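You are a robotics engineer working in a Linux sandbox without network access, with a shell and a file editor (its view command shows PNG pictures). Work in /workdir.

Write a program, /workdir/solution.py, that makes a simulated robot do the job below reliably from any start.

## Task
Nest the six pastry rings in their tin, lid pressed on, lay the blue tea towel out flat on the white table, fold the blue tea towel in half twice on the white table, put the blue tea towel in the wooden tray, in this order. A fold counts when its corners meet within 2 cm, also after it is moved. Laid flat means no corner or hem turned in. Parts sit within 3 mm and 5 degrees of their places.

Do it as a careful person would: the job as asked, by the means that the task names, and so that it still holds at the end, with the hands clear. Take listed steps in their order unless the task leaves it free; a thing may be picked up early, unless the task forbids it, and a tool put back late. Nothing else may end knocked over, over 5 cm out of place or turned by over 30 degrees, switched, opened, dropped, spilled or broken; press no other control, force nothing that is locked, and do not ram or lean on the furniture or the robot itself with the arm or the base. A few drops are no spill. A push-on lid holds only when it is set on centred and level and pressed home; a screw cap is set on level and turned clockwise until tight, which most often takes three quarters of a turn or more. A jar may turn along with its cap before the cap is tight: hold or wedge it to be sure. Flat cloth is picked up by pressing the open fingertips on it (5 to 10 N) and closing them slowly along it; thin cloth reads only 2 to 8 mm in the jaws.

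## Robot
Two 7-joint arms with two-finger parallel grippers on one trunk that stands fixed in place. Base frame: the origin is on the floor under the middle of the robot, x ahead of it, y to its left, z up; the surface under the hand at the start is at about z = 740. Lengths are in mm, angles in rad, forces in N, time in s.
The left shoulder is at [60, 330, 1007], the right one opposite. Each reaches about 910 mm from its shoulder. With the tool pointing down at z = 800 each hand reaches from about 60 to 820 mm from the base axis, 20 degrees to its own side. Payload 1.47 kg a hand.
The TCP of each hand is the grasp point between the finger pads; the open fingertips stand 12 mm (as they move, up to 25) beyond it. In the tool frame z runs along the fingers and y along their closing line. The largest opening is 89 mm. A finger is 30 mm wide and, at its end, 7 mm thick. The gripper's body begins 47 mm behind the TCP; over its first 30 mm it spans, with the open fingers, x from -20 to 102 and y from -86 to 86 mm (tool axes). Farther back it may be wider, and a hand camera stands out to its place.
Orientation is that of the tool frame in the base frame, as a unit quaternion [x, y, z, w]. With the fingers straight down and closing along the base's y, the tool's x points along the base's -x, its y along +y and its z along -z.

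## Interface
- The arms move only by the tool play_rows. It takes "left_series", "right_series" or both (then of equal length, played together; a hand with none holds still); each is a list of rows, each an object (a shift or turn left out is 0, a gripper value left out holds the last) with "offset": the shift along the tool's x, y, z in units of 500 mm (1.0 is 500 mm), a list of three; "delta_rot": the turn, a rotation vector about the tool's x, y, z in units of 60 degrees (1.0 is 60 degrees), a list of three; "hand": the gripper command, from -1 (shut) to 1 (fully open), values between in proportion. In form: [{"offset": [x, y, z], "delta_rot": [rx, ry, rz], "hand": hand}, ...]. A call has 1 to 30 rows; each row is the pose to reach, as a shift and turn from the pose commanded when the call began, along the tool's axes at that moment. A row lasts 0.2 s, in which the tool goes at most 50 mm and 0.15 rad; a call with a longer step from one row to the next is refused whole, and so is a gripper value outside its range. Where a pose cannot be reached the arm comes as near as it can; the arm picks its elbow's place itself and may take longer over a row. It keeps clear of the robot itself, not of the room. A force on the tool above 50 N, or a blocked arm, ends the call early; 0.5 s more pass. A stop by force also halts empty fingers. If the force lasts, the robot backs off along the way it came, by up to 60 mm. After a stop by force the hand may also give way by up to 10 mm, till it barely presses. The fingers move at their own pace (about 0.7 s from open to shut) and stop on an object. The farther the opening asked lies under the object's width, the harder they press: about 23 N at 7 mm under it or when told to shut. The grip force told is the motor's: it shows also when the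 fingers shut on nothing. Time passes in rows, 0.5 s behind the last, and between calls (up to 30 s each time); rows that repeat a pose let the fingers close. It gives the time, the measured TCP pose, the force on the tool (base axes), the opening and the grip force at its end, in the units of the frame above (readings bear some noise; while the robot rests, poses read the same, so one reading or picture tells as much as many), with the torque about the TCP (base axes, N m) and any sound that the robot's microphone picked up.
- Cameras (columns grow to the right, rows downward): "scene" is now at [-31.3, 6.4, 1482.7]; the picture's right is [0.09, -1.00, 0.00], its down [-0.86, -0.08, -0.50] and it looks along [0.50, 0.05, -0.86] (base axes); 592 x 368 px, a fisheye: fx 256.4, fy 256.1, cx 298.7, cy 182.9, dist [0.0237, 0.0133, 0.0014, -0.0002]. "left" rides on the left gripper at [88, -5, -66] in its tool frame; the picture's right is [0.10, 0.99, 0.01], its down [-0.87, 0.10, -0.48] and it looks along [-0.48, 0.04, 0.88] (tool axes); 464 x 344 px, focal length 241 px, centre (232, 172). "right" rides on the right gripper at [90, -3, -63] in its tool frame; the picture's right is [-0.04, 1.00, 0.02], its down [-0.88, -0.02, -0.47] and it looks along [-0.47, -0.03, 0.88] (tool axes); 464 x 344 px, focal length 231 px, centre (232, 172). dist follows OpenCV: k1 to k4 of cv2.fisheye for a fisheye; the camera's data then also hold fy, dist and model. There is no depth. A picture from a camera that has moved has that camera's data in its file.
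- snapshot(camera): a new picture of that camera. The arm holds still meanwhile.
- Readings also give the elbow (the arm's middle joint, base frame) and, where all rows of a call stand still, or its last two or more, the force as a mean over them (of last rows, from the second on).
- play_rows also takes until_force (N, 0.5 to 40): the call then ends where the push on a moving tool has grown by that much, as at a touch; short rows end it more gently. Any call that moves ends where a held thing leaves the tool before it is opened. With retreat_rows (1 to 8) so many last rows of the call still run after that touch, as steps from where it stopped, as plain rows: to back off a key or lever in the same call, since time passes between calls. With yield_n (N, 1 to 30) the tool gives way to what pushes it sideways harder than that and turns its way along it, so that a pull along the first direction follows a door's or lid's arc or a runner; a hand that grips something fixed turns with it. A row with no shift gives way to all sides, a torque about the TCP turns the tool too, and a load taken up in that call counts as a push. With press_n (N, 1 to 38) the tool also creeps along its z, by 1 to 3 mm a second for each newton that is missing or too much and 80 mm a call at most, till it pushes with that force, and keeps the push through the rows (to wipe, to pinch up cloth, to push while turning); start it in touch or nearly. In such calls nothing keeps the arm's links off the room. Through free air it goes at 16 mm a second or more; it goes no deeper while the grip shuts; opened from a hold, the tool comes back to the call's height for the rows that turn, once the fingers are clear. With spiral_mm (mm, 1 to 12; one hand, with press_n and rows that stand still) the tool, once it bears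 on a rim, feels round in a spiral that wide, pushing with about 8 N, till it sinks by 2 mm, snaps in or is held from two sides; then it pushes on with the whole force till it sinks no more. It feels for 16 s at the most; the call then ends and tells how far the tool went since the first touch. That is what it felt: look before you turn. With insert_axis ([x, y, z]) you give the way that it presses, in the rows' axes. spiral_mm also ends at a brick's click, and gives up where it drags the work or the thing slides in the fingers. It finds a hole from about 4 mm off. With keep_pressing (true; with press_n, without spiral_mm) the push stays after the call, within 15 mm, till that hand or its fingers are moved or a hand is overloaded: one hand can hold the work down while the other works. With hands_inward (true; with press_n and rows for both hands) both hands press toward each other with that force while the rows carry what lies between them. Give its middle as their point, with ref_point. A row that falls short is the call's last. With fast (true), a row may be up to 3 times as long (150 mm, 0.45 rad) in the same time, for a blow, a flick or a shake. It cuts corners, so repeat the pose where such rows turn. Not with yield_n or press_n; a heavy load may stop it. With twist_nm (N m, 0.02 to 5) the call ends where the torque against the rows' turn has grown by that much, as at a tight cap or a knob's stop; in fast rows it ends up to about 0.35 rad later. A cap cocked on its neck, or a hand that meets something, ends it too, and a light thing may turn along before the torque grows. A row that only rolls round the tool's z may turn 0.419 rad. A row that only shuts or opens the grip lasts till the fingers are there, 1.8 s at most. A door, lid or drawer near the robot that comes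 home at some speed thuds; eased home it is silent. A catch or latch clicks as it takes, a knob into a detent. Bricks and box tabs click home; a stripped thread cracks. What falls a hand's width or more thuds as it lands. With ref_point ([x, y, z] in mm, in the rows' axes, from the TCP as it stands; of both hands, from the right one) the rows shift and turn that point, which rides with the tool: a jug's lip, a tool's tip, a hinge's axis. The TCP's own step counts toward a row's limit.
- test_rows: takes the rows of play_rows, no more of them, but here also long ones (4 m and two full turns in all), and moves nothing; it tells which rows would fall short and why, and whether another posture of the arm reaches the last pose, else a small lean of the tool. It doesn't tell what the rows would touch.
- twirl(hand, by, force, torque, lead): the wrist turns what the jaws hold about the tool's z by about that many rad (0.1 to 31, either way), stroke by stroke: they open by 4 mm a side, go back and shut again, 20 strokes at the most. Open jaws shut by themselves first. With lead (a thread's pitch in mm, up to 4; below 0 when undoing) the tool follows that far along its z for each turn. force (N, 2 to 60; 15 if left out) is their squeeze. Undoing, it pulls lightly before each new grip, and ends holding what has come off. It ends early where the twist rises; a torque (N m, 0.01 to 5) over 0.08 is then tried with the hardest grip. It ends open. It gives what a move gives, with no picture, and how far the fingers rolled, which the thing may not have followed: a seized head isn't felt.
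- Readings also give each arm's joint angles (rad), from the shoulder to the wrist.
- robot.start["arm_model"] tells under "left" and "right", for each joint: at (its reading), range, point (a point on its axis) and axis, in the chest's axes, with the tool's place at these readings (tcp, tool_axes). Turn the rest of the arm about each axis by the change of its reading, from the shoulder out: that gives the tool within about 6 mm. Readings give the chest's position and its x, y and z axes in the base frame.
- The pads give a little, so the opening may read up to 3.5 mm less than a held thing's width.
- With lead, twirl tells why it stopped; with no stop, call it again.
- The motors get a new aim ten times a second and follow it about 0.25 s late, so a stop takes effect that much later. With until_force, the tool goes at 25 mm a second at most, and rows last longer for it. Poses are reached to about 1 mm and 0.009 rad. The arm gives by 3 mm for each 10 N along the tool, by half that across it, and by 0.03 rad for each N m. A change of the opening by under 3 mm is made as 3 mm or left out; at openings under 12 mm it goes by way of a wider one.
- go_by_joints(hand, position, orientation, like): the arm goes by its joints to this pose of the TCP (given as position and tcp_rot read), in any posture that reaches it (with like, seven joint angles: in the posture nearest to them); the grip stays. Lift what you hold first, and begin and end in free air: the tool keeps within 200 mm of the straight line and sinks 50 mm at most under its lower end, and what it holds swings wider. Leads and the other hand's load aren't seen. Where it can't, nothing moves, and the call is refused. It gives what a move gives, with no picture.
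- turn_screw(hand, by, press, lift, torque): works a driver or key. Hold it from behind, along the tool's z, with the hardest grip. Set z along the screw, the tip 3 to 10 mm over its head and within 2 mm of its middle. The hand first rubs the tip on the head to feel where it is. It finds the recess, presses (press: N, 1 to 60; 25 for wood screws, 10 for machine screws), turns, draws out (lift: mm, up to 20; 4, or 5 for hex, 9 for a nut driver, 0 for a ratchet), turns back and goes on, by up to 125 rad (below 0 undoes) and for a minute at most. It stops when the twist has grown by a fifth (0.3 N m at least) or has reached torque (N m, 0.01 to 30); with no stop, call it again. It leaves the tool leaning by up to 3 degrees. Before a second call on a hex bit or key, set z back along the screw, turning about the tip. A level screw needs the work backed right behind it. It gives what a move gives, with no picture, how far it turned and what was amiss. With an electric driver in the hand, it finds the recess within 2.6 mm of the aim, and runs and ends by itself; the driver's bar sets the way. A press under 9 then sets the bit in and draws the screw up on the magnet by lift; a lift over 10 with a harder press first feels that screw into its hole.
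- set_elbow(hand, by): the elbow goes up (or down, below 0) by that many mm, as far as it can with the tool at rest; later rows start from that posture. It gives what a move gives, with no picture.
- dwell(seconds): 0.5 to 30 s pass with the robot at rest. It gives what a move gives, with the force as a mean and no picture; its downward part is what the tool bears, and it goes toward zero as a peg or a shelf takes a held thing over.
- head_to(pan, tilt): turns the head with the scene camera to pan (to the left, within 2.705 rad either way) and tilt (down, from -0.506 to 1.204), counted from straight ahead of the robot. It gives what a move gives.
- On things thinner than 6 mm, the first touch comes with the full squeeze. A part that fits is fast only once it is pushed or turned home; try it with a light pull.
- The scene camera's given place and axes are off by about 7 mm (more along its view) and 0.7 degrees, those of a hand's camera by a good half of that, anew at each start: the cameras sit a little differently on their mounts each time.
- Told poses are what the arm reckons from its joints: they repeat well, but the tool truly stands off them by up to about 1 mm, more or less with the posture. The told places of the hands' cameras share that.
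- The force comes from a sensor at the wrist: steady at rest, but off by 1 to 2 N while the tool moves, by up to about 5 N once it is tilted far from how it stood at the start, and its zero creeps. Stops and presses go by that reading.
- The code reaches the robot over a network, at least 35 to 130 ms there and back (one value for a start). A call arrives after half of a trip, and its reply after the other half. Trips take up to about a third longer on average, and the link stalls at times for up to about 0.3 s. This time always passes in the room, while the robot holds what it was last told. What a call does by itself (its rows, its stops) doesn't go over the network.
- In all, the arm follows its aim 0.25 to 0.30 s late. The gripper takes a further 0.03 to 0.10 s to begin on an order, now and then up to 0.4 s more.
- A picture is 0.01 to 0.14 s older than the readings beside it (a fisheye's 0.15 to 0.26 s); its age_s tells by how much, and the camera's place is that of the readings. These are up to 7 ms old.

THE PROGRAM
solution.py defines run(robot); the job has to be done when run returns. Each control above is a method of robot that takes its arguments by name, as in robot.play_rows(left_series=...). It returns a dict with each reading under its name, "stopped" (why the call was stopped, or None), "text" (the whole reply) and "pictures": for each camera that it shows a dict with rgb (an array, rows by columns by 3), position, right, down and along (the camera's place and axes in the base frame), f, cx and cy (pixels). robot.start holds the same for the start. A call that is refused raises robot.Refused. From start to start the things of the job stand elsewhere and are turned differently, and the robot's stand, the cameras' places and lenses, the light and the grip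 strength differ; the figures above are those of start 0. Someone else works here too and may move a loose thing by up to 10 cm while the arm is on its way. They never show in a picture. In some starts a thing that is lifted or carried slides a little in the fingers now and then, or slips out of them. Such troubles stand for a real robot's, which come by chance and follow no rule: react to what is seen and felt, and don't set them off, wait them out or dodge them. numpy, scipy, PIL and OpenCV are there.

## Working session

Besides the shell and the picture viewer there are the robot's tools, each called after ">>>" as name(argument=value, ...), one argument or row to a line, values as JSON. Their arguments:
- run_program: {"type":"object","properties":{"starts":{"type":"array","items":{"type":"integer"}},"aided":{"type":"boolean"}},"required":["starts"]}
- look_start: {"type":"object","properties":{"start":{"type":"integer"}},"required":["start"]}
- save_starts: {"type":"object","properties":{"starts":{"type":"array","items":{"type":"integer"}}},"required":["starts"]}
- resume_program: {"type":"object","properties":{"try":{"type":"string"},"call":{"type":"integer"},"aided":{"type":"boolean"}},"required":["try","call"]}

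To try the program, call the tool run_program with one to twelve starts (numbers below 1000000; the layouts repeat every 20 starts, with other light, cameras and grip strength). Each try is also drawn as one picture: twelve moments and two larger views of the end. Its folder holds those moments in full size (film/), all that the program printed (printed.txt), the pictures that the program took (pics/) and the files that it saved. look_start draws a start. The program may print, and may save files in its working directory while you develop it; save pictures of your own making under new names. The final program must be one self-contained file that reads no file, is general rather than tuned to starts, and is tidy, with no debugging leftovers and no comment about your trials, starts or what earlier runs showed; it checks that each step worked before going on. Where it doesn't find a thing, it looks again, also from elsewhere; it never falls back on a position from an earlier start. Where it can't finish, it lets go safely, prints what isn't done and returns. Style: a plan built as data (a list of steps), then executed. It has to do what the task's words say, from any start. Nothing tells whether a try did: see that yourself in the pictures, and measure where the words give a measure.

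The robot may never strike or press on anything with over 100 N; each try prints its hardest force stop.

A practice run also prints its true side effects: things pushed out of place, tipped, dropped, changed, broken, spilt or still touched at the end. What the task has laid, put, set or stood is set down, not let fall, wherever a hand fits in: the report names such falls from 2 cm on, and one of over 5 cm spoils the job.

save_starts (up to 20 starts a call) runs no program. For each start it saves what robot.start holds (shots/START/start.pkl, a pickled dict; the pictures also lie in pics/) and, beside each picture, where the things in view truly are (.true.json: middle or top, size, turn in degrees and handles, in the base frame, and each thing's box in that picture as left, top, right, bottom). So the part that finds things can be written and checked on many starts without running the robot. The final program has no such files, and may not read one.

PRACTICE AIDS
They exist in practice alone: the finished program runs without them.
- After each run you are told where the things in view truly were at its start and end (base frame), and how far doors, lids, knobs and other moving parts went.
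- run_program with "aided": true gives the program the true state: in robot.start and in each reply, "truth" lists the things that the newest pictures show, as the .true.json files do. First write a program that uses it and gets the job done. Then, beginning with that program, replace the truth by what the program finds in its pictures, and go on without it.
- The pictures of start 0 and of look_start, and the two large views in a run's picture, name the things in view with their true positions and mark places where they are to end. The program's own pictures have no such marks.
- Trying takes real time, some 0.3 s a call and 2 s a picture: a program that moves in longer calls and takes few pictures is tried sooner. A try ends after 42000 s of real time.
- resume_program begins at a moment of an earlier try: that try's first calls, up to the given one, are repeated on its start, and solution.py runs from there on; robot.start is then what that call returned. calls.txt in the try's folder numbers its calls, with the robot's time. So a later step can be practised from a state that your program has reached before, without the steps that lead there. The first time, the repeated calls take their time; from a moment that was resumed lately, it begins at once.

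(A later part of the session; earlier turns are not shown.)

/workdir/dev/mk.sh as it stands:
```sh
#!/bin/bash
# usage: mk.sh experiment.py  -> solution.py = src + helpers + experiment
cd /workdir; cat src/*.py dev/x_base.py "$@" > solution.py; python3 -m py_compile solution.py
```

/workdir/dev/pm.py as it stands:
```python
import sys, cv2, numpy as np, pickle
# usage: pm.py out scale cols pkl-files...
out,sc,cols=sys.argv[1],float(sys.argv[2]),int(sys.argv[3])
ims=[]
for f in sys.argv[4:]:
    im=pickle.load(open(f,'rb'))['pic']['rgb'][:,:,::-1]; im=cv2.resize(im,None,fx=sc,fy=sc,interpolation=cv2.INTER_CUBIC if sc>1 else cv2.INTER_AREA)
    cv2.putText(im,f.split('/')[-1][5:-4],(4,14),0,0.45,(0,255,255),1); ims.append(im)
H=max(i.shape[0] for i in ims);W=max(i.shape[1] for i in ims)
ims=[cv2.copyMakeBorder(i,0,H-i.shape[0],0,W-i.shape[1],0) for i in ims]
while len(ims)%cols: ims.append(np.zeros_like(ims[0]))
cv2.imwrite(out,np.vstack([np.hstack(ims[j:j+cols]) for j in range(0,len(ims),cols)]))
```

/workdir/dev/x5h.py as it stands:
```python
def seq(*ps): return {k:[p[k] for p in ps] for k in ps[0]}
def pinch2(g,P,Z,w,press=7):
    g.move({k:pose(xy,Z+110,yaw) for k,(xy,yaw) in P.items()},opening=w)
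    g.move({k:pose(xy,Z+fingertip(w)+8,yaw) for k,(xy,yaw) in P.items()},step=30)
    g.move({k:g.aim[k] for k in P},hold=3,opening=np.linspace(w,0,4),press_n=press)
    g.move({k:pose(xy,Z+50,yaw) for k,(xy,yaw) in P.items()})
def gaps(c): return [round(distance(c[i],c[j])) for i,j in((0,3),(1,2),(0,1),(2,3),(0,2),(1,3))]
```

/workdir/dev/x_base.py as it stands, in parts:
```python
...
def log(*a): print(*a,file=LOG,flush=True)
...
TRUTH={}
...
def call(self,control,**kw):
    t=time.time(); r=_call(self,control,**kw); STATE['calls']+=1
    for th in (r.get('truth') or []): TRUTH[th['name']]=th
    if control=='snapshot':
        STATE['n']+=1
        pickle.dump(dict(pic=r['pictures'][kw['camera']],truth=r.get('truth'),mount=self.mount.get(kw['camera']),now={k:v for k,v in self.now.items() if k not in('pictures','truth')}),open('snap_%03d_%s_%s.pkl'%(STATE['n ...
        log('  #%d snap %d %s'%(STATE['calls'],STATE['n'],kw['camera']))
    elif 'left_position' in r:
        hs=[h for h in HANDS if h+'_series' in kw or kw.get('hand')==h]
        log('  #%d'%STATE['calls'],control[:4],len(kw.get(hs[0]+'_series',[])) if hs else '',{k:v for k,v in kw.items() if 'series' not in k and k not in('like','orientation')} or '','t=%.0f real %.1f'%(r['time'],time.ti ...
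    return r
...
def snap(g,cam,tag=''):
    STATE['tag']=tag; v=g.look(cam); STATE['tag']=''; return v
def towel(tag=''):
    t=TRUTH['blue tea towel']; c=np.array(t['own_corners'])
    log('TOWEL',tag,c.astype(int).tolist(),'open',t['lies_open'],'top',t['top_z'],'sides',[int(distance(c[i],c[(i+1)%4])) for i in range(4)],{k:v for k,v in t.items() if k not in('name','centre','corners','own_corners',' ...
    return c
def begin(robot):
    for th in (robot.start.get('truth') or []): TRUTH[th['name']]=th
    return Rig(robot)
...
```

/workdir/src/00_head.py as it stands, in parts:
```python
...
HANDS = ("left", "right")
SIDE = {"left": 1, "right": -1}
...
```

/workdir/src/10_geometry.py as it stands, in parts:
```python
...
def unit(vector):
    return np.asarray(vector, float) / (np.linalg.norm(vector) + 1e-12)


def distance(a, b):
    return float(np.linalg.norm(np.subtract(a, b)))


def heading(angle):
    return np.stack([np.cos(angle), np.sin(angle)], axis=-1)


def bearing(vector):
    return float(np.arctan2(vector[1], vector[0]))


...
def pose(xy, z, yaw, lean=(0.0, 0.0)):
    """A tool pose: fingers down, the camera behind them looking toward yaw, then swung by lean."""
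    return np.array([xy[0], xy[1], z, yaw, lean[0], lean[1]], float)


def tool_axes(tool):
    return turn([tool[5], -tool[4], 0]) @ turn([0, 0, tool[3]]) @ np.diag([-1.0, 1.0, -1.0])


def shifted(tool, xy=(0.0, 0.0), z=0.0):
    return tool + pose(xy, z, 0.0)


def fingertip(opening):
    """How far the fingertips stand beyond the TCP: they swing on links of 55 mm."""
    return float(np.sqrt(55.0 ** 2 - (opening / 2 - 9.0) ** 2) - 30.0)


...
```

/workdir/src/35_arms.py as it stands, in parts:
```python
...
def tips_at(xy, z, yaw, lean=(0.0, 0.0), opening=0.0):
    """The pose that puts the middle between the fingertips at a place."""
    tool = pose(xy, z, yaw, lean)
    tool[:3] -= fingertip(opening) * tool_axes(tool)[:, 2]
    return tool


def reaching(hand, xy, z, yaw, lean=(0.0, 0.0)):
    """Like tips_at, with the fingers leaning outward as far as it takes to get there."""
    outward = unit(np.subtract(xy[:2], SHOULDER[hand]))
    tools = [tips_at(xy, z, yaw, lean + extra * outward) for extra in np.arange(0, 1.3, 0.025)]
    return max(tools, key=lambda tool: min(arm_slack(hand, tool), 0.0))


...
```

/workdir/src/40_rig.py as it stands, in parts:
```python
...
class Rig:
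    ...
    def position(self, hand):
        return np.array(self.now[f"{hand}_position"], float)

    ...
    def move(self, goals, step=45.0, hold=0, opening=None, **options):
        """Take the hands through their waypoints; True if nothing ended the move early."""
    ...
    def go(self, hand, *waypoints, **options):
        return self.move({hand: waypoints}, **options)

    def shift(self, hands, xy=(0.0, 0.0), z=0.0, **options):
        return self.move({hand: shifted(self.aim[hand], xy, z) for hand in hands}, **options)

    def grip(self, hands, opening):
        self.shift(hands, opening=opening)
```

View /workdir/view/a.png

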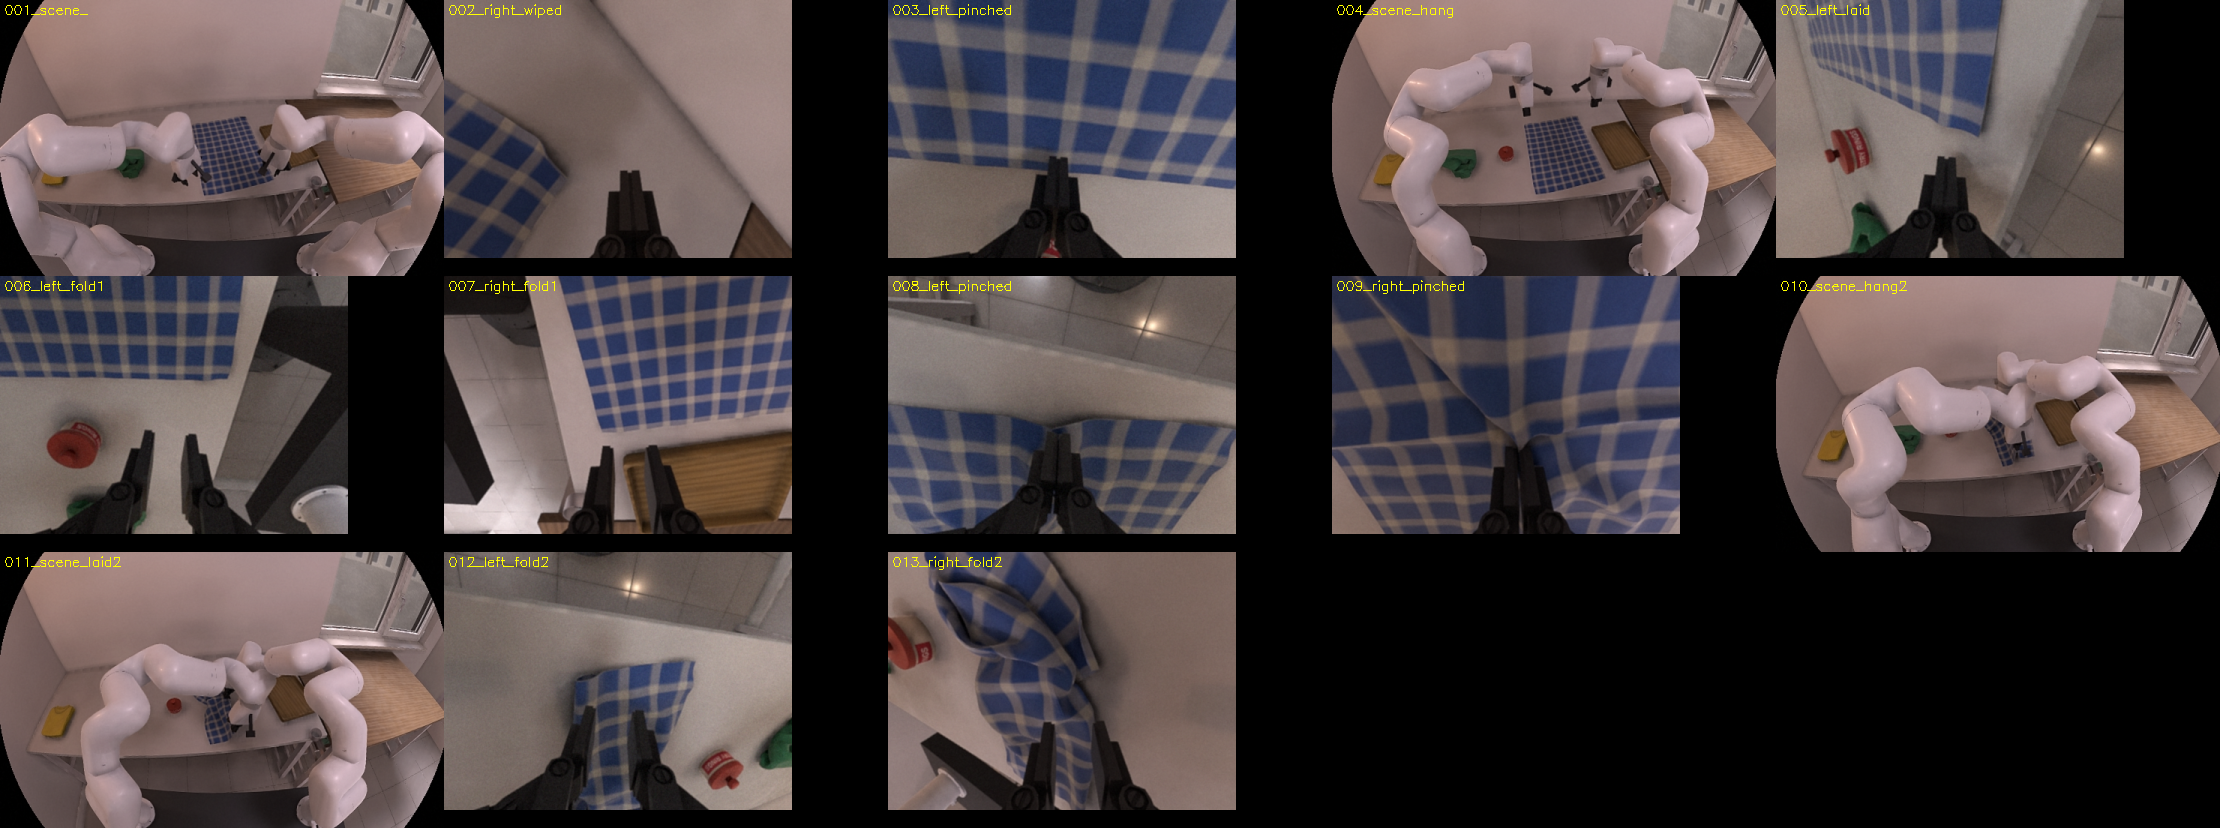

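```bash
cd /workdir; sed -i "s/'REACH' if 'out of reach' in r\['text'\] else ''/'REACH '+r['text'][max(0,r['text'].find('out of reach')-40):][:230] if 'out of reach' in r['text'] else ''/" dev/x_base.py; cat > dev/x6.py <<'E'
def run(robot):
    g=begin(robot); Z=740
    snap(g,'scene'); c=towel('flat')[:,:2]
    u=unit(c[0]-c[3]); a=bearing(u); v=heading(a+np.pi/2); o=(c[2]+c[3])/2
    k1=o+u*470-v*150
    g.go('right',reaching('right',k1-u*70,Z+60,a-1.57),opening=0); 
    g.go('right',reaching('right',k1-u*70,Z+30,a-1.57),hold=1); snap(g,'right','corner')
    g.go('right',reaching('right',k1-u*70,Z+10,a-1.57),reaching('right',k1-u*5,Z+10,a-1.57),step=15); snap(g,'right','over'); towel('over')
    g.move({'right':g.aim['right']},hold=5,press_n=10); towel('pressed')
    g.go('right',reaching('right',k1-u*5,Z+60,a-1.57),hold=2); snap(g,'right','ironed'); towel('ironed')
    for w,n,press,inset in((46,12,7,17),(60,15,7,17),(60,4,7,17),(75,18,7,17),(75,5,10,17),(60,15,7,5)):
        P={k:(o+u*235+v*SIDE[k]*(165-inset),a+SIDE[k]*1.57) for k in HANDS}
        log('VARIANT',w,n,press,inset)
        g.move({k:pose(xy,Z+70,yaw) for k,(xy,yaw) in P.items()},opening=w)
        g.move({k:pose(xy,Z+fingertip(w)+5,yaw) for k,(xy,yaw) in P.items()},step=30)
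        g.move({k:g.aim[k] for k in P},hold=n,opening=np.linspace(w,0,n+1),press_n=press)
        g.move({k:pose(xy,Z+60,yaw) for k,(xy,yaw) in P.items()}); snap(g,'left','w%d'%w); towel('lifted')
        g.move({k:pose(xy,Z+25,yaw) for k,(xy,yaw) in P.items()},step=15)
        g.move({k:g.aim[k] for k in P},hold=3,opening=np.linspace(15,w+8,4),press_n=5)
        g.move({k:pose(xy,Z+70,yaw) for k,(xy,yaw) in P.items()}); snap(g,'left','after'); c=towel('after')[:,:2]
E
dev/mk.sh dev/x5h.py dev/x6.py
```

```text
(no output)
```

>>> resume_program(
  try="010_start0",
  call=269,
  aided=true,
)

```text
start 0: the program ran to its end; ended at 460 s after 63 calls; force stops 0; side effects: none; picture: runs/012_start0/film.png
truly, at the start (base frame, mm): smallest pastry ring middle [458.0, 148.0, 755.0], turned -138.0 degrees; very small pastry ring middle [397.0, -103.0, 755.0], turned -126.0 degrees; small pastry ring middle [386.0, 46.0, 755.0], turned -3.0 degrees; medium pastry ring middle [412.0, 328.0, 755.0], turned 118.0 degrees; large pastry ring middle [631.0, 111.0, 755.0], turned 9.0 degrees; largest pastry ring middle [502.0, -196.0, 755.0], turned -89.0 degrees; tin lid middle [428.0, 243.0, 754.0], turned -159.0 degrees; blue tea towel middle [645.0, -49.0, 764.0], its own corners [[736.0, 48.0, 741.0], [753.0, -44.0, 741.0], [528.0, -127.0, 741.0], [679.0, -43.0, 780.0]], 19% lying open; white table top [662.0, 359.0, 740.0], turned -84.0 degrees; linen tray top [658.0, -350.0, 746.0], turned -75.0 degrees; ring tin middle [581.0, 253.0, 759.0], turned -68.0 degrees; wooden tray middle [658.0, -350.0, 755.0], turned -75.0 degrees; green t-shirt middle [535.0, 528.0, 768.0], its own corners (two of the hem, then the upper outer ends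) [[592.0, 475.0, 742.0], [501.0, 503.0, 741.0], [592.0, 593.0, 741.0], [580.0, 549.0, 777.0]], the middle of its top edge [569.0, 556.0, 769.0], 22% lying open
truly, at the end (base frame, mm): largest pastry ring middle [400.0, -429.0, 755.0], turned -90.0 degrees; tin lid middle [583.0, 251.0, 784.0], turned -158.0 degrees; blue tea towel middle [618.0, -26.0, 745.0], its own corners [[793.0, 156.0, 741.0], [814.0, -174.0, 752.0], [451.0, -211.0, 741.0], [411.0, 118.0, 742.0]], 80% lying open; white table top [662.0, 359.0, 740.0], turned -84.0 degrees; linen tray top [658.0, -350.0, 746.0], turned -75.0 degrees; ring tin middle [583.0, 251.0, 759.0], turned -68.0 degrees; wooden tray middle [658.0, -350.0, 755.0], turned -75.0 degrees; green t-shirt middle [535.0, 528.0, 768.0], its own corners (two of the hem, then the upper outer ends) [[592.0, 475.0, 742.0], [501.0, 503.0, 741.0], [592.0, 593.0, 741.0], [580.0, 549.0, 777.0]], the middle of its top edge [569.0, 556.0, 769.0], 22% lying open
```

```bash
cd /workdir; grep -B1 -E "TOWEL|VARIANT" runs/012_start0/log.txt | grep -E "TOWEL|VAR"| cut -c1-200; grep -A1 -E "press_n': (7|10)" runs/012_start0/log.txt | cut -c1-200; python3 dev/pm.py view/a.png 0.7 5 $(ls runs/012_start0/snap_* | tail -n +2)
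```

```text
TOWEL flat [[823, 185, 741], [869, -131, 763], [437, -231, 741], [363, 91, 744]] open 0.98 top 763.0 sides [320, 443, 330, 469] {}
TOWEL over [[823, 185, 741], [891, -135, 751], [437, -231, 741], [363, 91, 744]] open 0.99 top 752.0 sides [327, 464, 330, 469] {}
TOWEL pressed [[823, 185, 741], [904, -131, 741], [440, -233, 741], [364, 89, 744]] open 0.99 top 748.0 sides [326, 475, 330, 468] {}
TOWEL ironed [[823, 185, 741], [895, -134, 755], [440, -233, 741], [364, 89, 744]] open 0.99 top 755.0 sides [327, 465, 330, 468] {}
VARIANT 46 12 7 17
TOWEL lifted [[808, 179, 741], [868, -146, 752], [457, -227, 741], [389, 98, 743]] open 0.9 top 784.0 sides [330, 419, 332, 426] {}
TOWEL after [[808, 179, 741], [869, -146, 752], [456, -227, 741], [389, 98, 744]] open 0.9 top 768.0 sides [330, 421, 331, 426] {}
VARIANT 60 15 7 17
TOWEL lifted [[788, 186, 741], [867, -135, 752], [455, -215, 741], [408, 113, 743]] open 0.86 top 804.0 sides [330, 419, 331, 386] {}
TOWEL after [[787, 186, 741], [868, -134, 752], [453, -216, 741], [408, 113, 744]] open 0.86 top 773.0 sides [330, 423, 332, 385] {}
VARIANT 60 4 7 17
TOWEL lifted [[791, 181, 741], [861, -142, 752], [454, -215, 741], [407, 112, 741]] open 0.86 top 786.0 sides [330, 413, 330, 390] {}
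TOWEL after [[792, 181, 741], [860, -142, 752], [454, -215, 741], [407, 112, 741]] open 0.86 top 773.0 sides [330, 412, 330, 391] {}
VARIANT 75 18 7 17
TOWEL lifted [[789, 164, 741], [830, -164, 753], [456, -199, 741], [424, 129, 741]] open 0.8 top 803.0 sides [330, 375, 329, 366] {}
TOWEL after [[792, 165, 741], [833, -162, 752], [450, -211, 741], [398, 112, 741]] open 0.84 top 770.0 sides [329, 386, 327, 397] {}
VARIANT 75 5 10 17
TOWEL lifted [[791, 158, 741], [816, -172, 752], [457, -201, 741], [422, 128, 742]] open 0.78 top 804.0 sides [331, 360, 330, 370] {}
TOWEL after [[793, 159, 741], [817, -172, 751], [452, -213, 741], [398, 110, 741]] open 0.82 top 772.0 sides [332, 367, 327, 398] {}
VARIANT 60 15 7 5
TOWEL lifted [[793, 156, 741], [813, -174, 752], [451, -210, 741], [410, 119, 742]] open 0.8 top 802.0 sides [330, 363, 331, 384] {}
TOWEL after [[793, 156, 741], [814, -174, 752], [451, -211, 741], [411, 118, 742]] open 0.8 top 774.0 sides [330, 365, 331, 383] {}
  #7 play 6 {'press_n': 10} t=350 real 4.2    ('r', [883.9, -125.2, 764.1], [-2.8, 1.7, 7.2], 0.0)
TOWEL pressed [[823, 185, 741], [904, -131, 741], [440, -233, 741], [364, 89, 744]] open 0.99 top 748.0 sides [326, 475, 330, 468] {}
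--
  #12 play 13 {'press_n': 7} t=366 real 39.6    ('l', [601.7, 121.9, 766.7], [-0.3, -0.4, 7.0], 2.9) ('r', [661.3, -166.6, 766.5], [0.1, 0.3, 6.3], 2.9)
  #13 play 1  t=368 real 6.5    ('l', [599.4, 122.1, 792.6], [0.2, -0.1, 0.0], 2.9) ('r', [657.3, -168.3, 794.8], [0.1, 0.3, -0.5], 2.9)
--
  #21 play 16 {'press_n': 7} t=390 real 42.0    ('l', [602.4, 120.7, 766.4], [-1.1, -0.1, 6.9], 2.9) ('r', [661.8, -167.0, 766.4], [-0.4, 0.0, 7.3], 2.5)
  #22 play 1  t=390 real 4.2    ('l', [600.4, 121.7, 797.1], [0.4, -0.2, -0.1], 2.9) ('r', [660.3, -166.8, 795.2], [0.1, 0.1, -0.1], 2.5)
--
  #30 play 5 {'press_n': 7} t=401 real 10.1    ('l', [602.1, 121.1, 767.1], [0.6, -0.7, 6.5], 13.0) ('r', [661.5, -166.9, 766.3], [-0.4, 0.2, 7.2], 2.5)
  #31 play 1  t=402 real 3.5    ('l', [600.2, 121.9, 796.7], [0.1, -0.2, 0.2], 13.0) ('r', [659.9, -167.8, 795.0], [0.3, -0.1, -0.1], 2.5)
--
  #39 play 19 {'press_n': 7} t=419 real 37.6    ('l', [603.3, 120.6, 766.6], [0.3, -0.4, 6.9], 3.6) ('r', [662.2, -167.6, 766.5], [0.1, 0.5, 6.1], 4.0)
  #40 play 1  t=420 real 6.7    ('l', [598.4, 122.9, 794.1], [0.3, -1.6, -0.3], 2.9) ('r', [657.4, -168.1, 794.4], [0.0, 1.4, -0.5], 4.0)
--
  #48 play 6 {'press_n': 10} t=436 real 32.2    ('l', [603.8, 121.1, 766.7], [0.3, -0.1, 9.1], 3.2) ('r', [663.3, -167.2, 766.5], [-0.4, 0.3, 9.7], 3.2)
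  #49 play 1  t=437 real 4.5    ('l', [597.7, 123.0, 793.1], [0.3, -0.5, 0.1], 2.9) ('r', [657.4, -168.3, 791.9], [0.6, 0.8, 0.4], 3.2)
--
  #57 play 16 {'press_n': 7} t=453 real 33.4    ('l', [599.6, 132.6, 766.5], [-0.3, -0.3, 6.9], 2.9) ('r', [664.1, -178.7, 766.7], [0.4, 0.2, 6.4], 4.0)
  #58 play 1  t=455 real 7.6    ('l', [597.9, 133.7, 795.3], [0.3, -0.4, -0.1], 2.9) ('r', [662.3, -179.6, 794.9], [0.3, 0.3, -0.3], 2.9)
```

View /workdir/view/a.png

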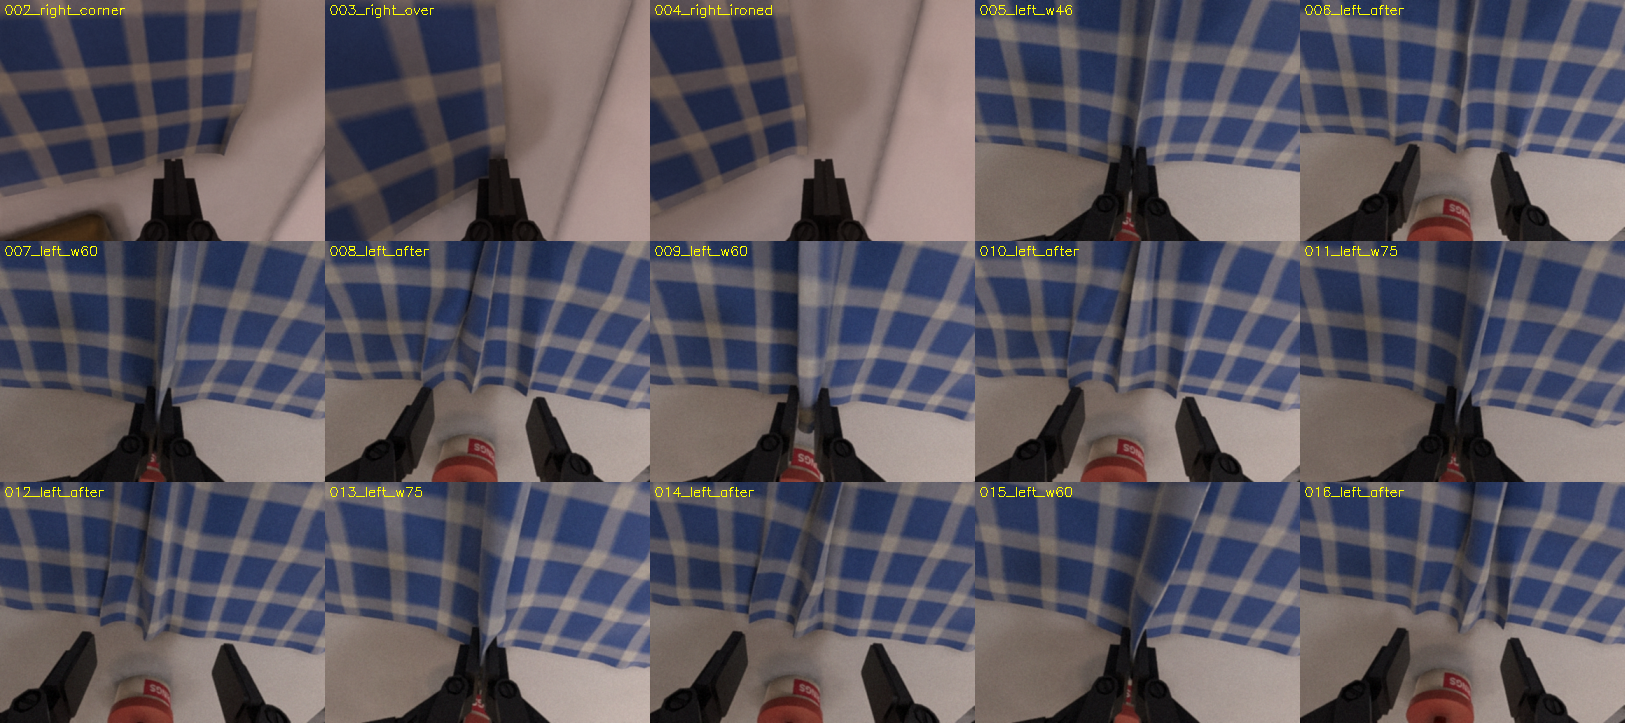

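```bash
cd /workdir; cat > dev/x5h.py <<'E'
def seq(*ps): return {k:[p[k] for p in ps] for k in ps[0]}
def pinch2(g,P,Z,w,press=7,up=110):
    P={k:(p+((0,0),))[:3] for k,p in P.items()}
    g.move({k:tips_at(xy,Z+up-25,yaw,l,w) for k,(xy,yaw,l) in P.items()},opening=w)
    g.move({k:tips_at(xy,Z+4+15*np.sin(np.hypot(*l)),yaw,l,w) for k,(xy,yaw,l) in P.items()},step=30)
    g.move({k:g.aim[k] for k in P},hold=12,opening=np.r_[[w]*4,np.linspace(w,0,9)],press_n=press)
    g.move({k:tips_at(xy,Z+25,yaw,l) for k,(xy,yaw,l) in P.items()})
def gaps(c): return [round(distance(c[i],c[j])) for i,j in((0,3),(1,2),(0,1),(2,3),(0,2),(1,3))]
E
cat > dev/x7.py <<'E'
def iron(g,K,Z,tag):
    # K: hand -> (corner, outward bisector angle, yaw)
    def P(s,h): return {k:reaching(k,c+heading(b)*s,Z+h,y) for k,(c,b,y) in K.items()}
    def low(s,h):
        out={}
        for k,t in P(s,h).items():
            A=tool_axes(t); out[k]=shifted(t,z=15*abs(A[2,0])+7*abs(A[2,1]))
        return out
    g.move(P(-70,50),opening=0); [snap(g,k,tag+'0') for k in K]; towel(tag+' before')
    g.move(seq(low(-70,5),low(-14,5)),step=15)
    g.move({k:g.aim[k] for k in K},hold=5,press_n=8)
    g.move(P(-30,50),hold=1); [snap(g,k,tag+'1') for k in K]; towel(tag+' ironed')
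def run(robot):
    g=begin(robot); Z=740
    snap(g,'scene'); c=towel('flat')[:,:2]
    u=unit(c[0]-c[3]); a=bearing(u); v=heading(a+np.pi/2); o=(c[2]+c[3])/2
    N={'left':c[3],'right':c[2]}
    pinch2(g,{k:(N[k]+18*heading(a-SIDE[k]*0.785),a+SIDE[k]*0.785) for k in HANDS},Z,42); [snap(g,k,'pinched') for k in HANDS]; towel('pinched')
    a=np.radians(6); u=heading(a); v=heading(a+np.pi/2); o=np.array([363,-26.])
    def both(depth,h,turned,half=154,lean=0.0): return {k:reaching(k,o+u*depth+v*half*SIDE[k],Z+h,a+SIDE[k]*turned,u*lean) for k in HANDS}
    g.move(seq(both(50,480,1.57,150),both(-30,480,1.57,150)),step=35)
    g.move({k:shifted(g.aim[k],v*SIDE[k]*30) for k in HANDS},step=3,until_force=1.2); half=distance(g.position('left'),g.position('right'))/2-1; towel('hang'); log(half)
    g.move(seq(both(-30,435,1.57,half),both(60,390,1.57,half),both(250,180,1.57,half),both(410,50,1.9,half),both(475,15,2.36,half)),step=30); towel('laid')
    g.grip(HANDS,30); g.shift(HANDS,z=40); c=towel('released')[:,:2]
    v=unit(c[0]-c[1]); a=bearing(v)-np.pi/2; u=heading(a); m=(c[2]+c[3])/2; m=m+u*(470-(m-c[0])@u)
    iron(g,{k:(m+v*165*SIDE[k],a+SIDE[k]*0.785,a+SIDE[k]*2.36) for k in HANDS},Z,'far')
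    g.shift(HANDS,z=60); c=towel('flat')[:,:2]; o=(c[0]+c[1])/2; N={'left':c[0],'right':c[1]}
    pinch2(g,{k:(N[k]+18*heading(a-SIDE[k]*0.785),a+SIDE[k]*0.785) for k in HANDS},Z,42); [snap(g,k,'pinched') for k in HANDS]; towel('pinched')
    g.move(seq(both(50,120,1.2,152),both(20,40,0.785,152),both(0,15,0.785,152)),step=30)
    g.grip(HANDS,30); g.shift(HANDS,z=40); c=towel('released')[:,:2]
    m=(c[2]+c[3])/2-u*466
    iron(g,{k:(m+v*165*SIDE[k],a+SIDE[k]*2.36,a+SIDE[k]*0.785) for k in HANDS},Z,'near')
E
dev/mk.sh dev/x5h.py dev/x7.py
```

```text
(no output)
```

>>> resume_program(
  try="010_start0",
  call=269,
  aided=true,
)

```text
start 0: the program ran to its end; ended at 401 s after 38 calls; force stops 0; side effects: none; picture: runs/013_start0/film.png
truly, at the start (base frame, mm): smallest pastry ring middle [458.0, 148.0, 755.0], turned -138.0 degrees; very small pastry ring middle [397.0, -103.0, 755.0], turned -126.0 degrees; small pastry ring middle [386.0, 46.0, 755.0], turned -3.0 degrees; medium pastry ring middle [412.0, 328.0, 755.0], turned 118.0 degrees; large pastry ring middle [631.0, 111.0, 755.0], turned 9.0 degrees; largest pastry ring middle [502.0, -196.0, 755.0], turned -89.0 degrees; tin lid middle [428.0, 243.0, 754.0], turned -159.0 degrees; blue tea towel middle [645.0, -49.0, 764.0], its own corners [[736.0, 48.0, 741.0], [753.0, -44.0, 741.0], [528.0, -127.0, 741.0], [679.0, -43.0, 780.0]], 19% lying open; white table top [662.0, 359.0, 740.0], turned -84.0 degrees; linen tray top [658.0, -350.0, 746.0], turned -75.0 degrees; ring tin middle [581.0, 253.0, 759.0], turned -68.0 degrees; wooden tray middle [658.0, -350.0, 755.0], turned -75.0 degrees; green t-shirt middle [535.0, 528.0, 768.0], its own corners (two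 of the hem, then the upper outer ends) [[592.0, 475.0, 742.0], [501.0, 503.0, 741.0], [592.0, 593.0, 741.0], [580.0, 549.0, 777.0]], the middle of its top edge [569.0, 556.0, 769.0], 22% lying open
truly, at the end (base frame, mm): largest pastry ring middle [400.0, -429.0, 755.0], turned -90.0 degrees; blue tea towel middle [597.0, -8.0, 741.0], its own corners [[342.0, 125.0, 748.0], [393.0, -193.0, 741.0], [851.0, -143.0, 741.0], [805.0, 176.0, 756.0]], 100% lying open; wooden tray middle [658.0, -350.0, 755.0], turned -75.0 degrees; green t-shirt middle [535.0, 528.0, 768.0], its own corners (two of the hem, then the upper outer ends) [[592.0, 475.0, 742.0], [501.0, 503.0, 741.0], [592.0, 593.0, 741.0], [580.0, 549.0, 777.0]], the middle of its top edge [569.0, 556.0, 769.0], 22% lying open
```

```bash
cd /workdir; grep -E "TOWEL|press_n|until|REACH|stopped|!" runs/013_start0/log.txt | cut -c1-250; python3 dev/pm.py view/a.png 0.7 6 $(ls runs/013_start0/snap_* | tail -n +2)
```

```text
TOWEL flat [[823, 185, 741], [869, -131, 763], [437, -231, 741], [363, 91, 744]] open 0.98 top 763.0 sides [320, 443, 330, 469] {}
  #4 play 13 {'press_n': 7} t=349 real 11.4    ('l', [380.6, 77.1, 766.1], [1.9, -6.1, 5.9], 2.5) ('r', [447.5, -211.6, 766.3], [-0.8, 3.3, 8.5], 2.2)
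TOWEL pinched [[811, 182, 741], [852, -133, 762], [445, -215, 760], [373, 75, 763]] open 0.96 top 780.0 sides [318, 415, 298, 451] {}
  #9 play 10 {'until_force': 1.2} t=356 real 4.1 l changed by as much as was asked; the commanded pose now lies on the    ('l', [316.2, 121.8, 1242.4], [0.2, -3.0, 0.1], 2.5) ('r', [348.2, -180.1, 1243.1], [-0.1, 3.3, -0.8], 1.4)
TOWEL hang [[316, 171, 786], [381, -142, 781], [348, -181, 1218], [316, 116, 1220]] open 0.08 top 1236.0 sides [319, 439, 298, 437] {}
TOWEL laid [[376, 138, 746], [416, -188, 741], [851, -126, 755], [824, 168, 759]] open 0.95 top 776.0 sides [328, 439, 295, 449] {}
TOWEL released [[377, 138, 746], [416, -188, 741], [879, -137, 741], [840, 181, 756]] open 0.99 top 756.0 sides [328, 465, 320, 465] {}
TOWEL far before [[377, 138, 746], [416, -188, 741], [879, -137, 741], [840, 181, 756]] open 0.99 top 756.0 sides [328, 465, 320, 465] {}
  #17 play 6 {'press_n': 8} t=371 real 4.5    ('l', [833.4, 175.8, 769.0], [-1.5, -0.1, 6.6], 0.0) ('r', [868.7, -133.2, 768.5], [-3.6, 0.9, 6.2], 0.0)
TOWEL far ironed [[379, 140, 746], [416, -188, 741], [883, -136, 741], [843, 181, 755]] open 1.0 top 755.0 sides [330, 469, 319, 465] {}
TOWEL flat [[379, 140, 746], [416, -188, 741], [883, -136, 741], [843, 181, 755]] open 1.0 top 755.0 sides [330, 469, 319, 465] {}
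  #24 play 13 {'press_n': 7} t=388 real 29.6    ('l', [397.1, 124.5, 766.4], [1.4, -4.9, 7.1], 2.2) ('r', [429.8, -168.9, 766.2], [1.1, 4.8, 6.9], 4.7)
TOWEL pinched [[390, 131, 767], [423, -174, 759], [867, -137, 741], [826, 182, 756]] open 0.98 top 771.0 sides [306, 445, 321, 439] {}
TOWEL released [[352, 131, 755], [400, -185, 741], [858, -135, 741], [813, 183, 756]] open 1.0 top 756.0 sides [319, 460, 321, 463] {}
TOWEL near before [[352, 131, 755], [400, -185, 741], [858, -135, 741], [813, 183, 756]] open 1.0 top 756.0 sides [319, 460, 321, 463] {}
  #35 play 6 {'press_n': 8} t=400 real 6.0    ('l', [365.9, 122.8, 765.9], [-1.6, 0.0, 8.6], 0.0) ('r', [402.3, -182.5, 765.9], [-2.2, 0.1, 9.7], 0.0)
TOWEL near ironed [[342, 125, 748], [393, -193, 741], [851, -143, 741], [805, 176, 756]] open 1.0 top 756.0 sides [322, 460, 322, 465] {}
```

View /workdir/view/a.png

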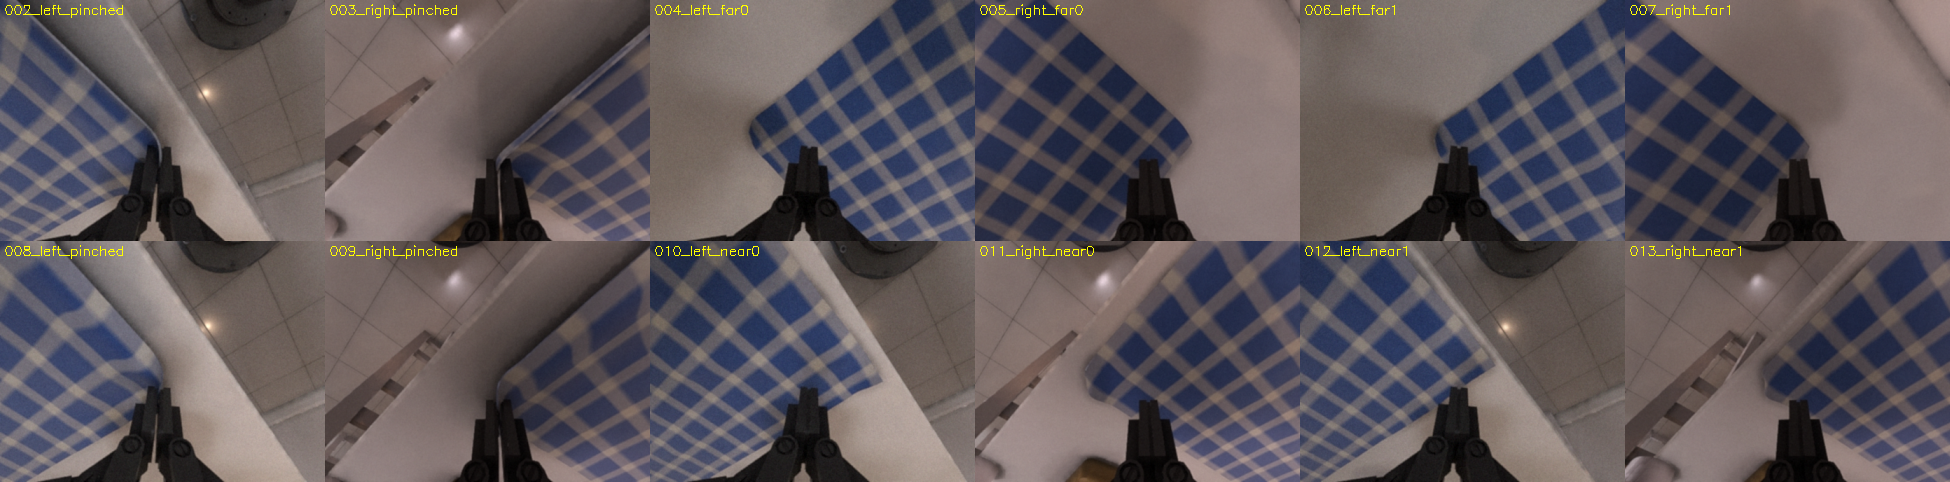

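```bash
cd /workdir; cat > dev/x8.py <<'E'
def run(robot):
    g=begin(robot); Z=740
    g.shift(HANDS,z=80); snap(g,'scene'); c=towel('flat')[:,:2]
    u=unit(c[3]+c[2]-c[0]-c[1]); a=bearing(u); v=heading(a+np.pi/2); m=c.mean(axis=0)
    pinch2(g,{k:(m+v*SIDE[k]*149,a+SIDE[k]*1.57) for k in HANDS},Z,50)
    snap(g,'left','pinched')
    def both(m,a,d,h,half=148,lean=0.0,yaw=(1.57,-1.57)): return {k:reaching(k,m+heading(a)*d+heading(a+np.pi/2)*half*SIDE[k],Z+h,a+yaw[k=='right'],heading(a)*lean) for k in HANDS}
    g.move(both(m,a,0,245),step=30,hold=2); snap(g,'scene','hang'); log(gaps(towel('hang')))
    m=np.array([570,0.]); b=np.radians(-60)
    g.move(seq(*[both(m,t,150*f,245) for f in(0.25,0.5,0.75,1) for t in [a+(b-a)*f]]),step=25); a=b;  snap(g,'scene','turned'); log(gaps(towel('turned')))
    g.move(seq(both(m,a,150,215),both(m,a,125,185),both(m,a,20,80,lean=0.3),both(m,a,-70,25,lean=0.6),both(m,a,-110,18,lean=0.6)),step=25); snap(g,'left','laid'); log(gaps(towel('laid')))
    g.grip(HANDS,24); g.move(seq(both(m,a,-135,50,lean=0.6),both(m,a,0,180,148))); snap(g,'left','fold1'); snap(g,'right','fold1'); c=towel('fold1'); log(gaps(c)); c=c[:,:2]
    v=unit(c[0]+c[3]-c[1]-c[2]); a=bearing(v)-np.pi/2; u=heading(a); m=c.mean(axis=0)-u*115; a+=np.pi/2
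    Y=(1.57,1.57-2*np.pi)
    g.move(both(m,0,0,180,170)); g.move(both(m,a,0,120,170,yaw=Y))
    pinch2(g,{k:(t[:2],t[3]) for k,t in both(m,a,0,0,100,yaw=Y).items()},Z,56)
    snap(g,'left','pinched'); snap(g,'right','pinched')
    g.move(both(m,a,0,170,99,yaw=Y),step=25,hold=2); snap(g,'scene','hang2'); log(gaps(towel('hang2')))
    g.move(seq(*[both(m,a,d,h,99,l,Y) for d,h,l in((120,160,0),(120,140,0),(100,115,0),(20,50,0.3),(-30,25,0.6),(-70,20,0.6))]),step=20); snap(g,'scene','laid2'); log(gaps(towel('laid2')))
    g.grip(HANDS,28); g.move(seq(both(m,a,-100,55,99,0.6,Y),both(m,a,0,160,110,0,Y))); snap(g,'left','fold2'); snap(g,'right','fold2'); c=towel('fold2'); log(gaps(c)); log(TRUTH['blue tea towel'])
E
dev/mk.sh dev/x5h.py dev/x8.py; tail -1 runs/013_start0/calls.txt
```

```text
307 401.1 s snapshot
```

>>> resume_program(
  try="013_start0",
  call=290,
  aided=true,
)

```text
start 0: the program ran to its end; ended at 438 s after 33 calls; force stops 0; side effects: none; picture: runs/014_start0/film.png
truly, at the start (base frame, mm): smallest pastry ring middle [458.0, 148.0, 755.0], turned -138.0 degrees; very small pastry ring middle [397.0, -103.0, 755.0], turned -126.0 degrees; small pastry ring middle [386.0, 46.0, 755.0], turned -3.0 degrees; medium pastry ring middle [412.0, 328.0, 755.0], turned 118.0 degrees; large pastry ring middle [631.0, 111.0, 755.0], turned 9.0 degrees; largest pastry ring middle [502.0, -196.0, 755.0], turned -89.0 degrees; tin lid middle [428.0, 243.0, 754.0], turned -159.0 degrees; blue tea towel middle [645.0, -49.0, 764.0], its own corners [[736.0, 48.0, 741.0], [753.0, -44.0, 741.0], [528.0, -127.0, 741.0], [679.0, -43.0, 780.0]], 19% lying open; white table top [662.0, 359.0, 740.0], turned -84.0 degrees;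 linen tray top [658.0, -350.0, 746.0], turned -75.0 degrees; ring tin middle [581.0, 253.0, 759.0], turned -68.0 degrees; wooden tray middle [658.0, -350.0, 755.0], turned -75.0 degrees; green t-shirt middle [535.0, 528.0, 768.0], its own corners (two of the hem, then the upper outer ends) [[592.0, 475.0, 742.0], [501.0, 503.0, 741.0], [592.0, 593.0, 741.0], [580.0, 549.0, 777.0]], the middle of its top edge [569.0, 556.0, 769.0], 22% lying open
truly, at the end (base frame, mm): largest pastry ring middle [400.0, -429.0, 755.0], turned -90.0 degrees; tin lid middle [574.0, 265.0, 784.0], turned -157.0 degrees; blue tea towel middle [565.0, 23.0, 754.0], its own corners [[675.0, 9.0, 752.0], [570.0, -25.0, 743.0], [599.0, -97.0, 741.0], [685.0, -41.0, 750.0]], 25% lying open; white table top [662.0, 359.0, 740.0], turned -84.0 degrees; linen tray top [658.0, -350.0, 746.0], turned -75.0 degrees; ring tin middle [574.0, 265.0, 759.0], turned -67.0 degrees; wooden tray middle [658.0, -350.0, 755.0], turned -75.0 degrees; green t-shirt middle [535.0, 528.0, 768.0], its own corners (two of the hem, then the upper outer ends) [[592.0, 475.0, 742.0], [501.0, 503.0, 741.0], [592.0, 593.0, 741.0], [580.0, 549.0, 777.0]], the middle of its top edge [569.0, 556.0, 769.0], 22% lying open
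```

```bash
cd /workdir; grep -E "TOWEL|press_n|until|REACH|stopped|!|^\[|^\{" runs/014_start0/log.txt | cut -c1-370; python3 dev/pm.py view/a.png 0.7 5 $(ls runs/014_start0/snap_* | tail -n +2)
```

```text
  ! clearance 111 slack -13
TOWEL flat [[379, 140, 746], [416, -188, 741], [883, -136, 741], [843, 181, 755]] open 1.0 top 755.0 sides [330, 469, 319, 465] {}
  #5 play 13 {'press_n': 7} t=387 real 33.4    ('l', [617.0, 146.5, 766.6], [-0.8, -0.3, 7.9], 2.5) ('r', [646.9, -148.6, 766.7], [0.4, 0.5, 5.8], 6.5)
TOWEL hang [[598, 164, 763], [660, -155, 772], [662, -161, 766], [632, 157, 770]] open 0.08 top 1000.0 sides [325, 8, 319, 35] {}
[35, 9, 325, 319, 331, 313]
TOWEL turned [[789, -36, 769], [519, -219, 771], [515, -223, 765], [795, -66, 776]] open 0.09 top 1003.0 sides [326, 8, 321, 31] {}
[31, 8, 326, 321, 332, 316]
TOWEL laid [[774, -4, 741], [488, -171, 742], [481, -175, 743], [760, -9, 754]] open 0.51 top 771.0 sides [331, 8, 324, 19] {}
[20, 8, 331, 325, 339, 317]
TOWEL fold1 [[774, -4, 741], [488, -171, 742], [481, -175, 743], [759, -9, 754]] open 0.52 top 754.0 sides [331, 8, 323, 20] {}
[20, 8, 331, 324, 339, 316]
  ! clearance 18 slack 22
  #22 play 13 {'press_n': 7} t=424 real 45.5    ('l', [519.3, 95.6, 767.2], [1.2, 0.2, 7.0], 6.8) ('r', [619.7, -75.9, 767.6], [0.7, 0.5, 6.4], 2.5)
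TOWEL hang2 [[647, -27, 741], [528, -51, 750], [617, -98, 761], [628, -82, 769]] open 0.12 top 926.0 sides [121, 101, 21, 64] {}
[65, 101, 122, 21, 80, 106]
TOWEL laid2 [[674, 8, 752], [570, -25, 743], [597, -98, 741], [683, -43, 750]] open 0.25 top 782.0 sides [109, 77, 102, 51] {}
[52, 78, 109, 102, 131, 115]
TOWEL fold2 [[675, 9, 752], [570, -25, 743], [599, -97, 741], [685, -41, 750]] open 0.25 top 782.0 sides [110, 77, 103, 51] {}
[51, 78, 111, 103, 131, 116]
{'name': 'blue tea towel', 'centre': [565.0, 23.0, 754.0], 'corners': [[437.0, 65.0, 761.0], [563.0, -134.0, 742.0], [685.0, -41.0, 750.0], [581.0, 148.0, 762.0]], 'top_z': 782.0, 'own_corners': [[675.0, 9.0, 752.0], [570.0, -25.0, 743.0], [599.0, -97.0, 741.0], [685.0, -41.0, 750.0]], 'lies_open': 0.25}
```

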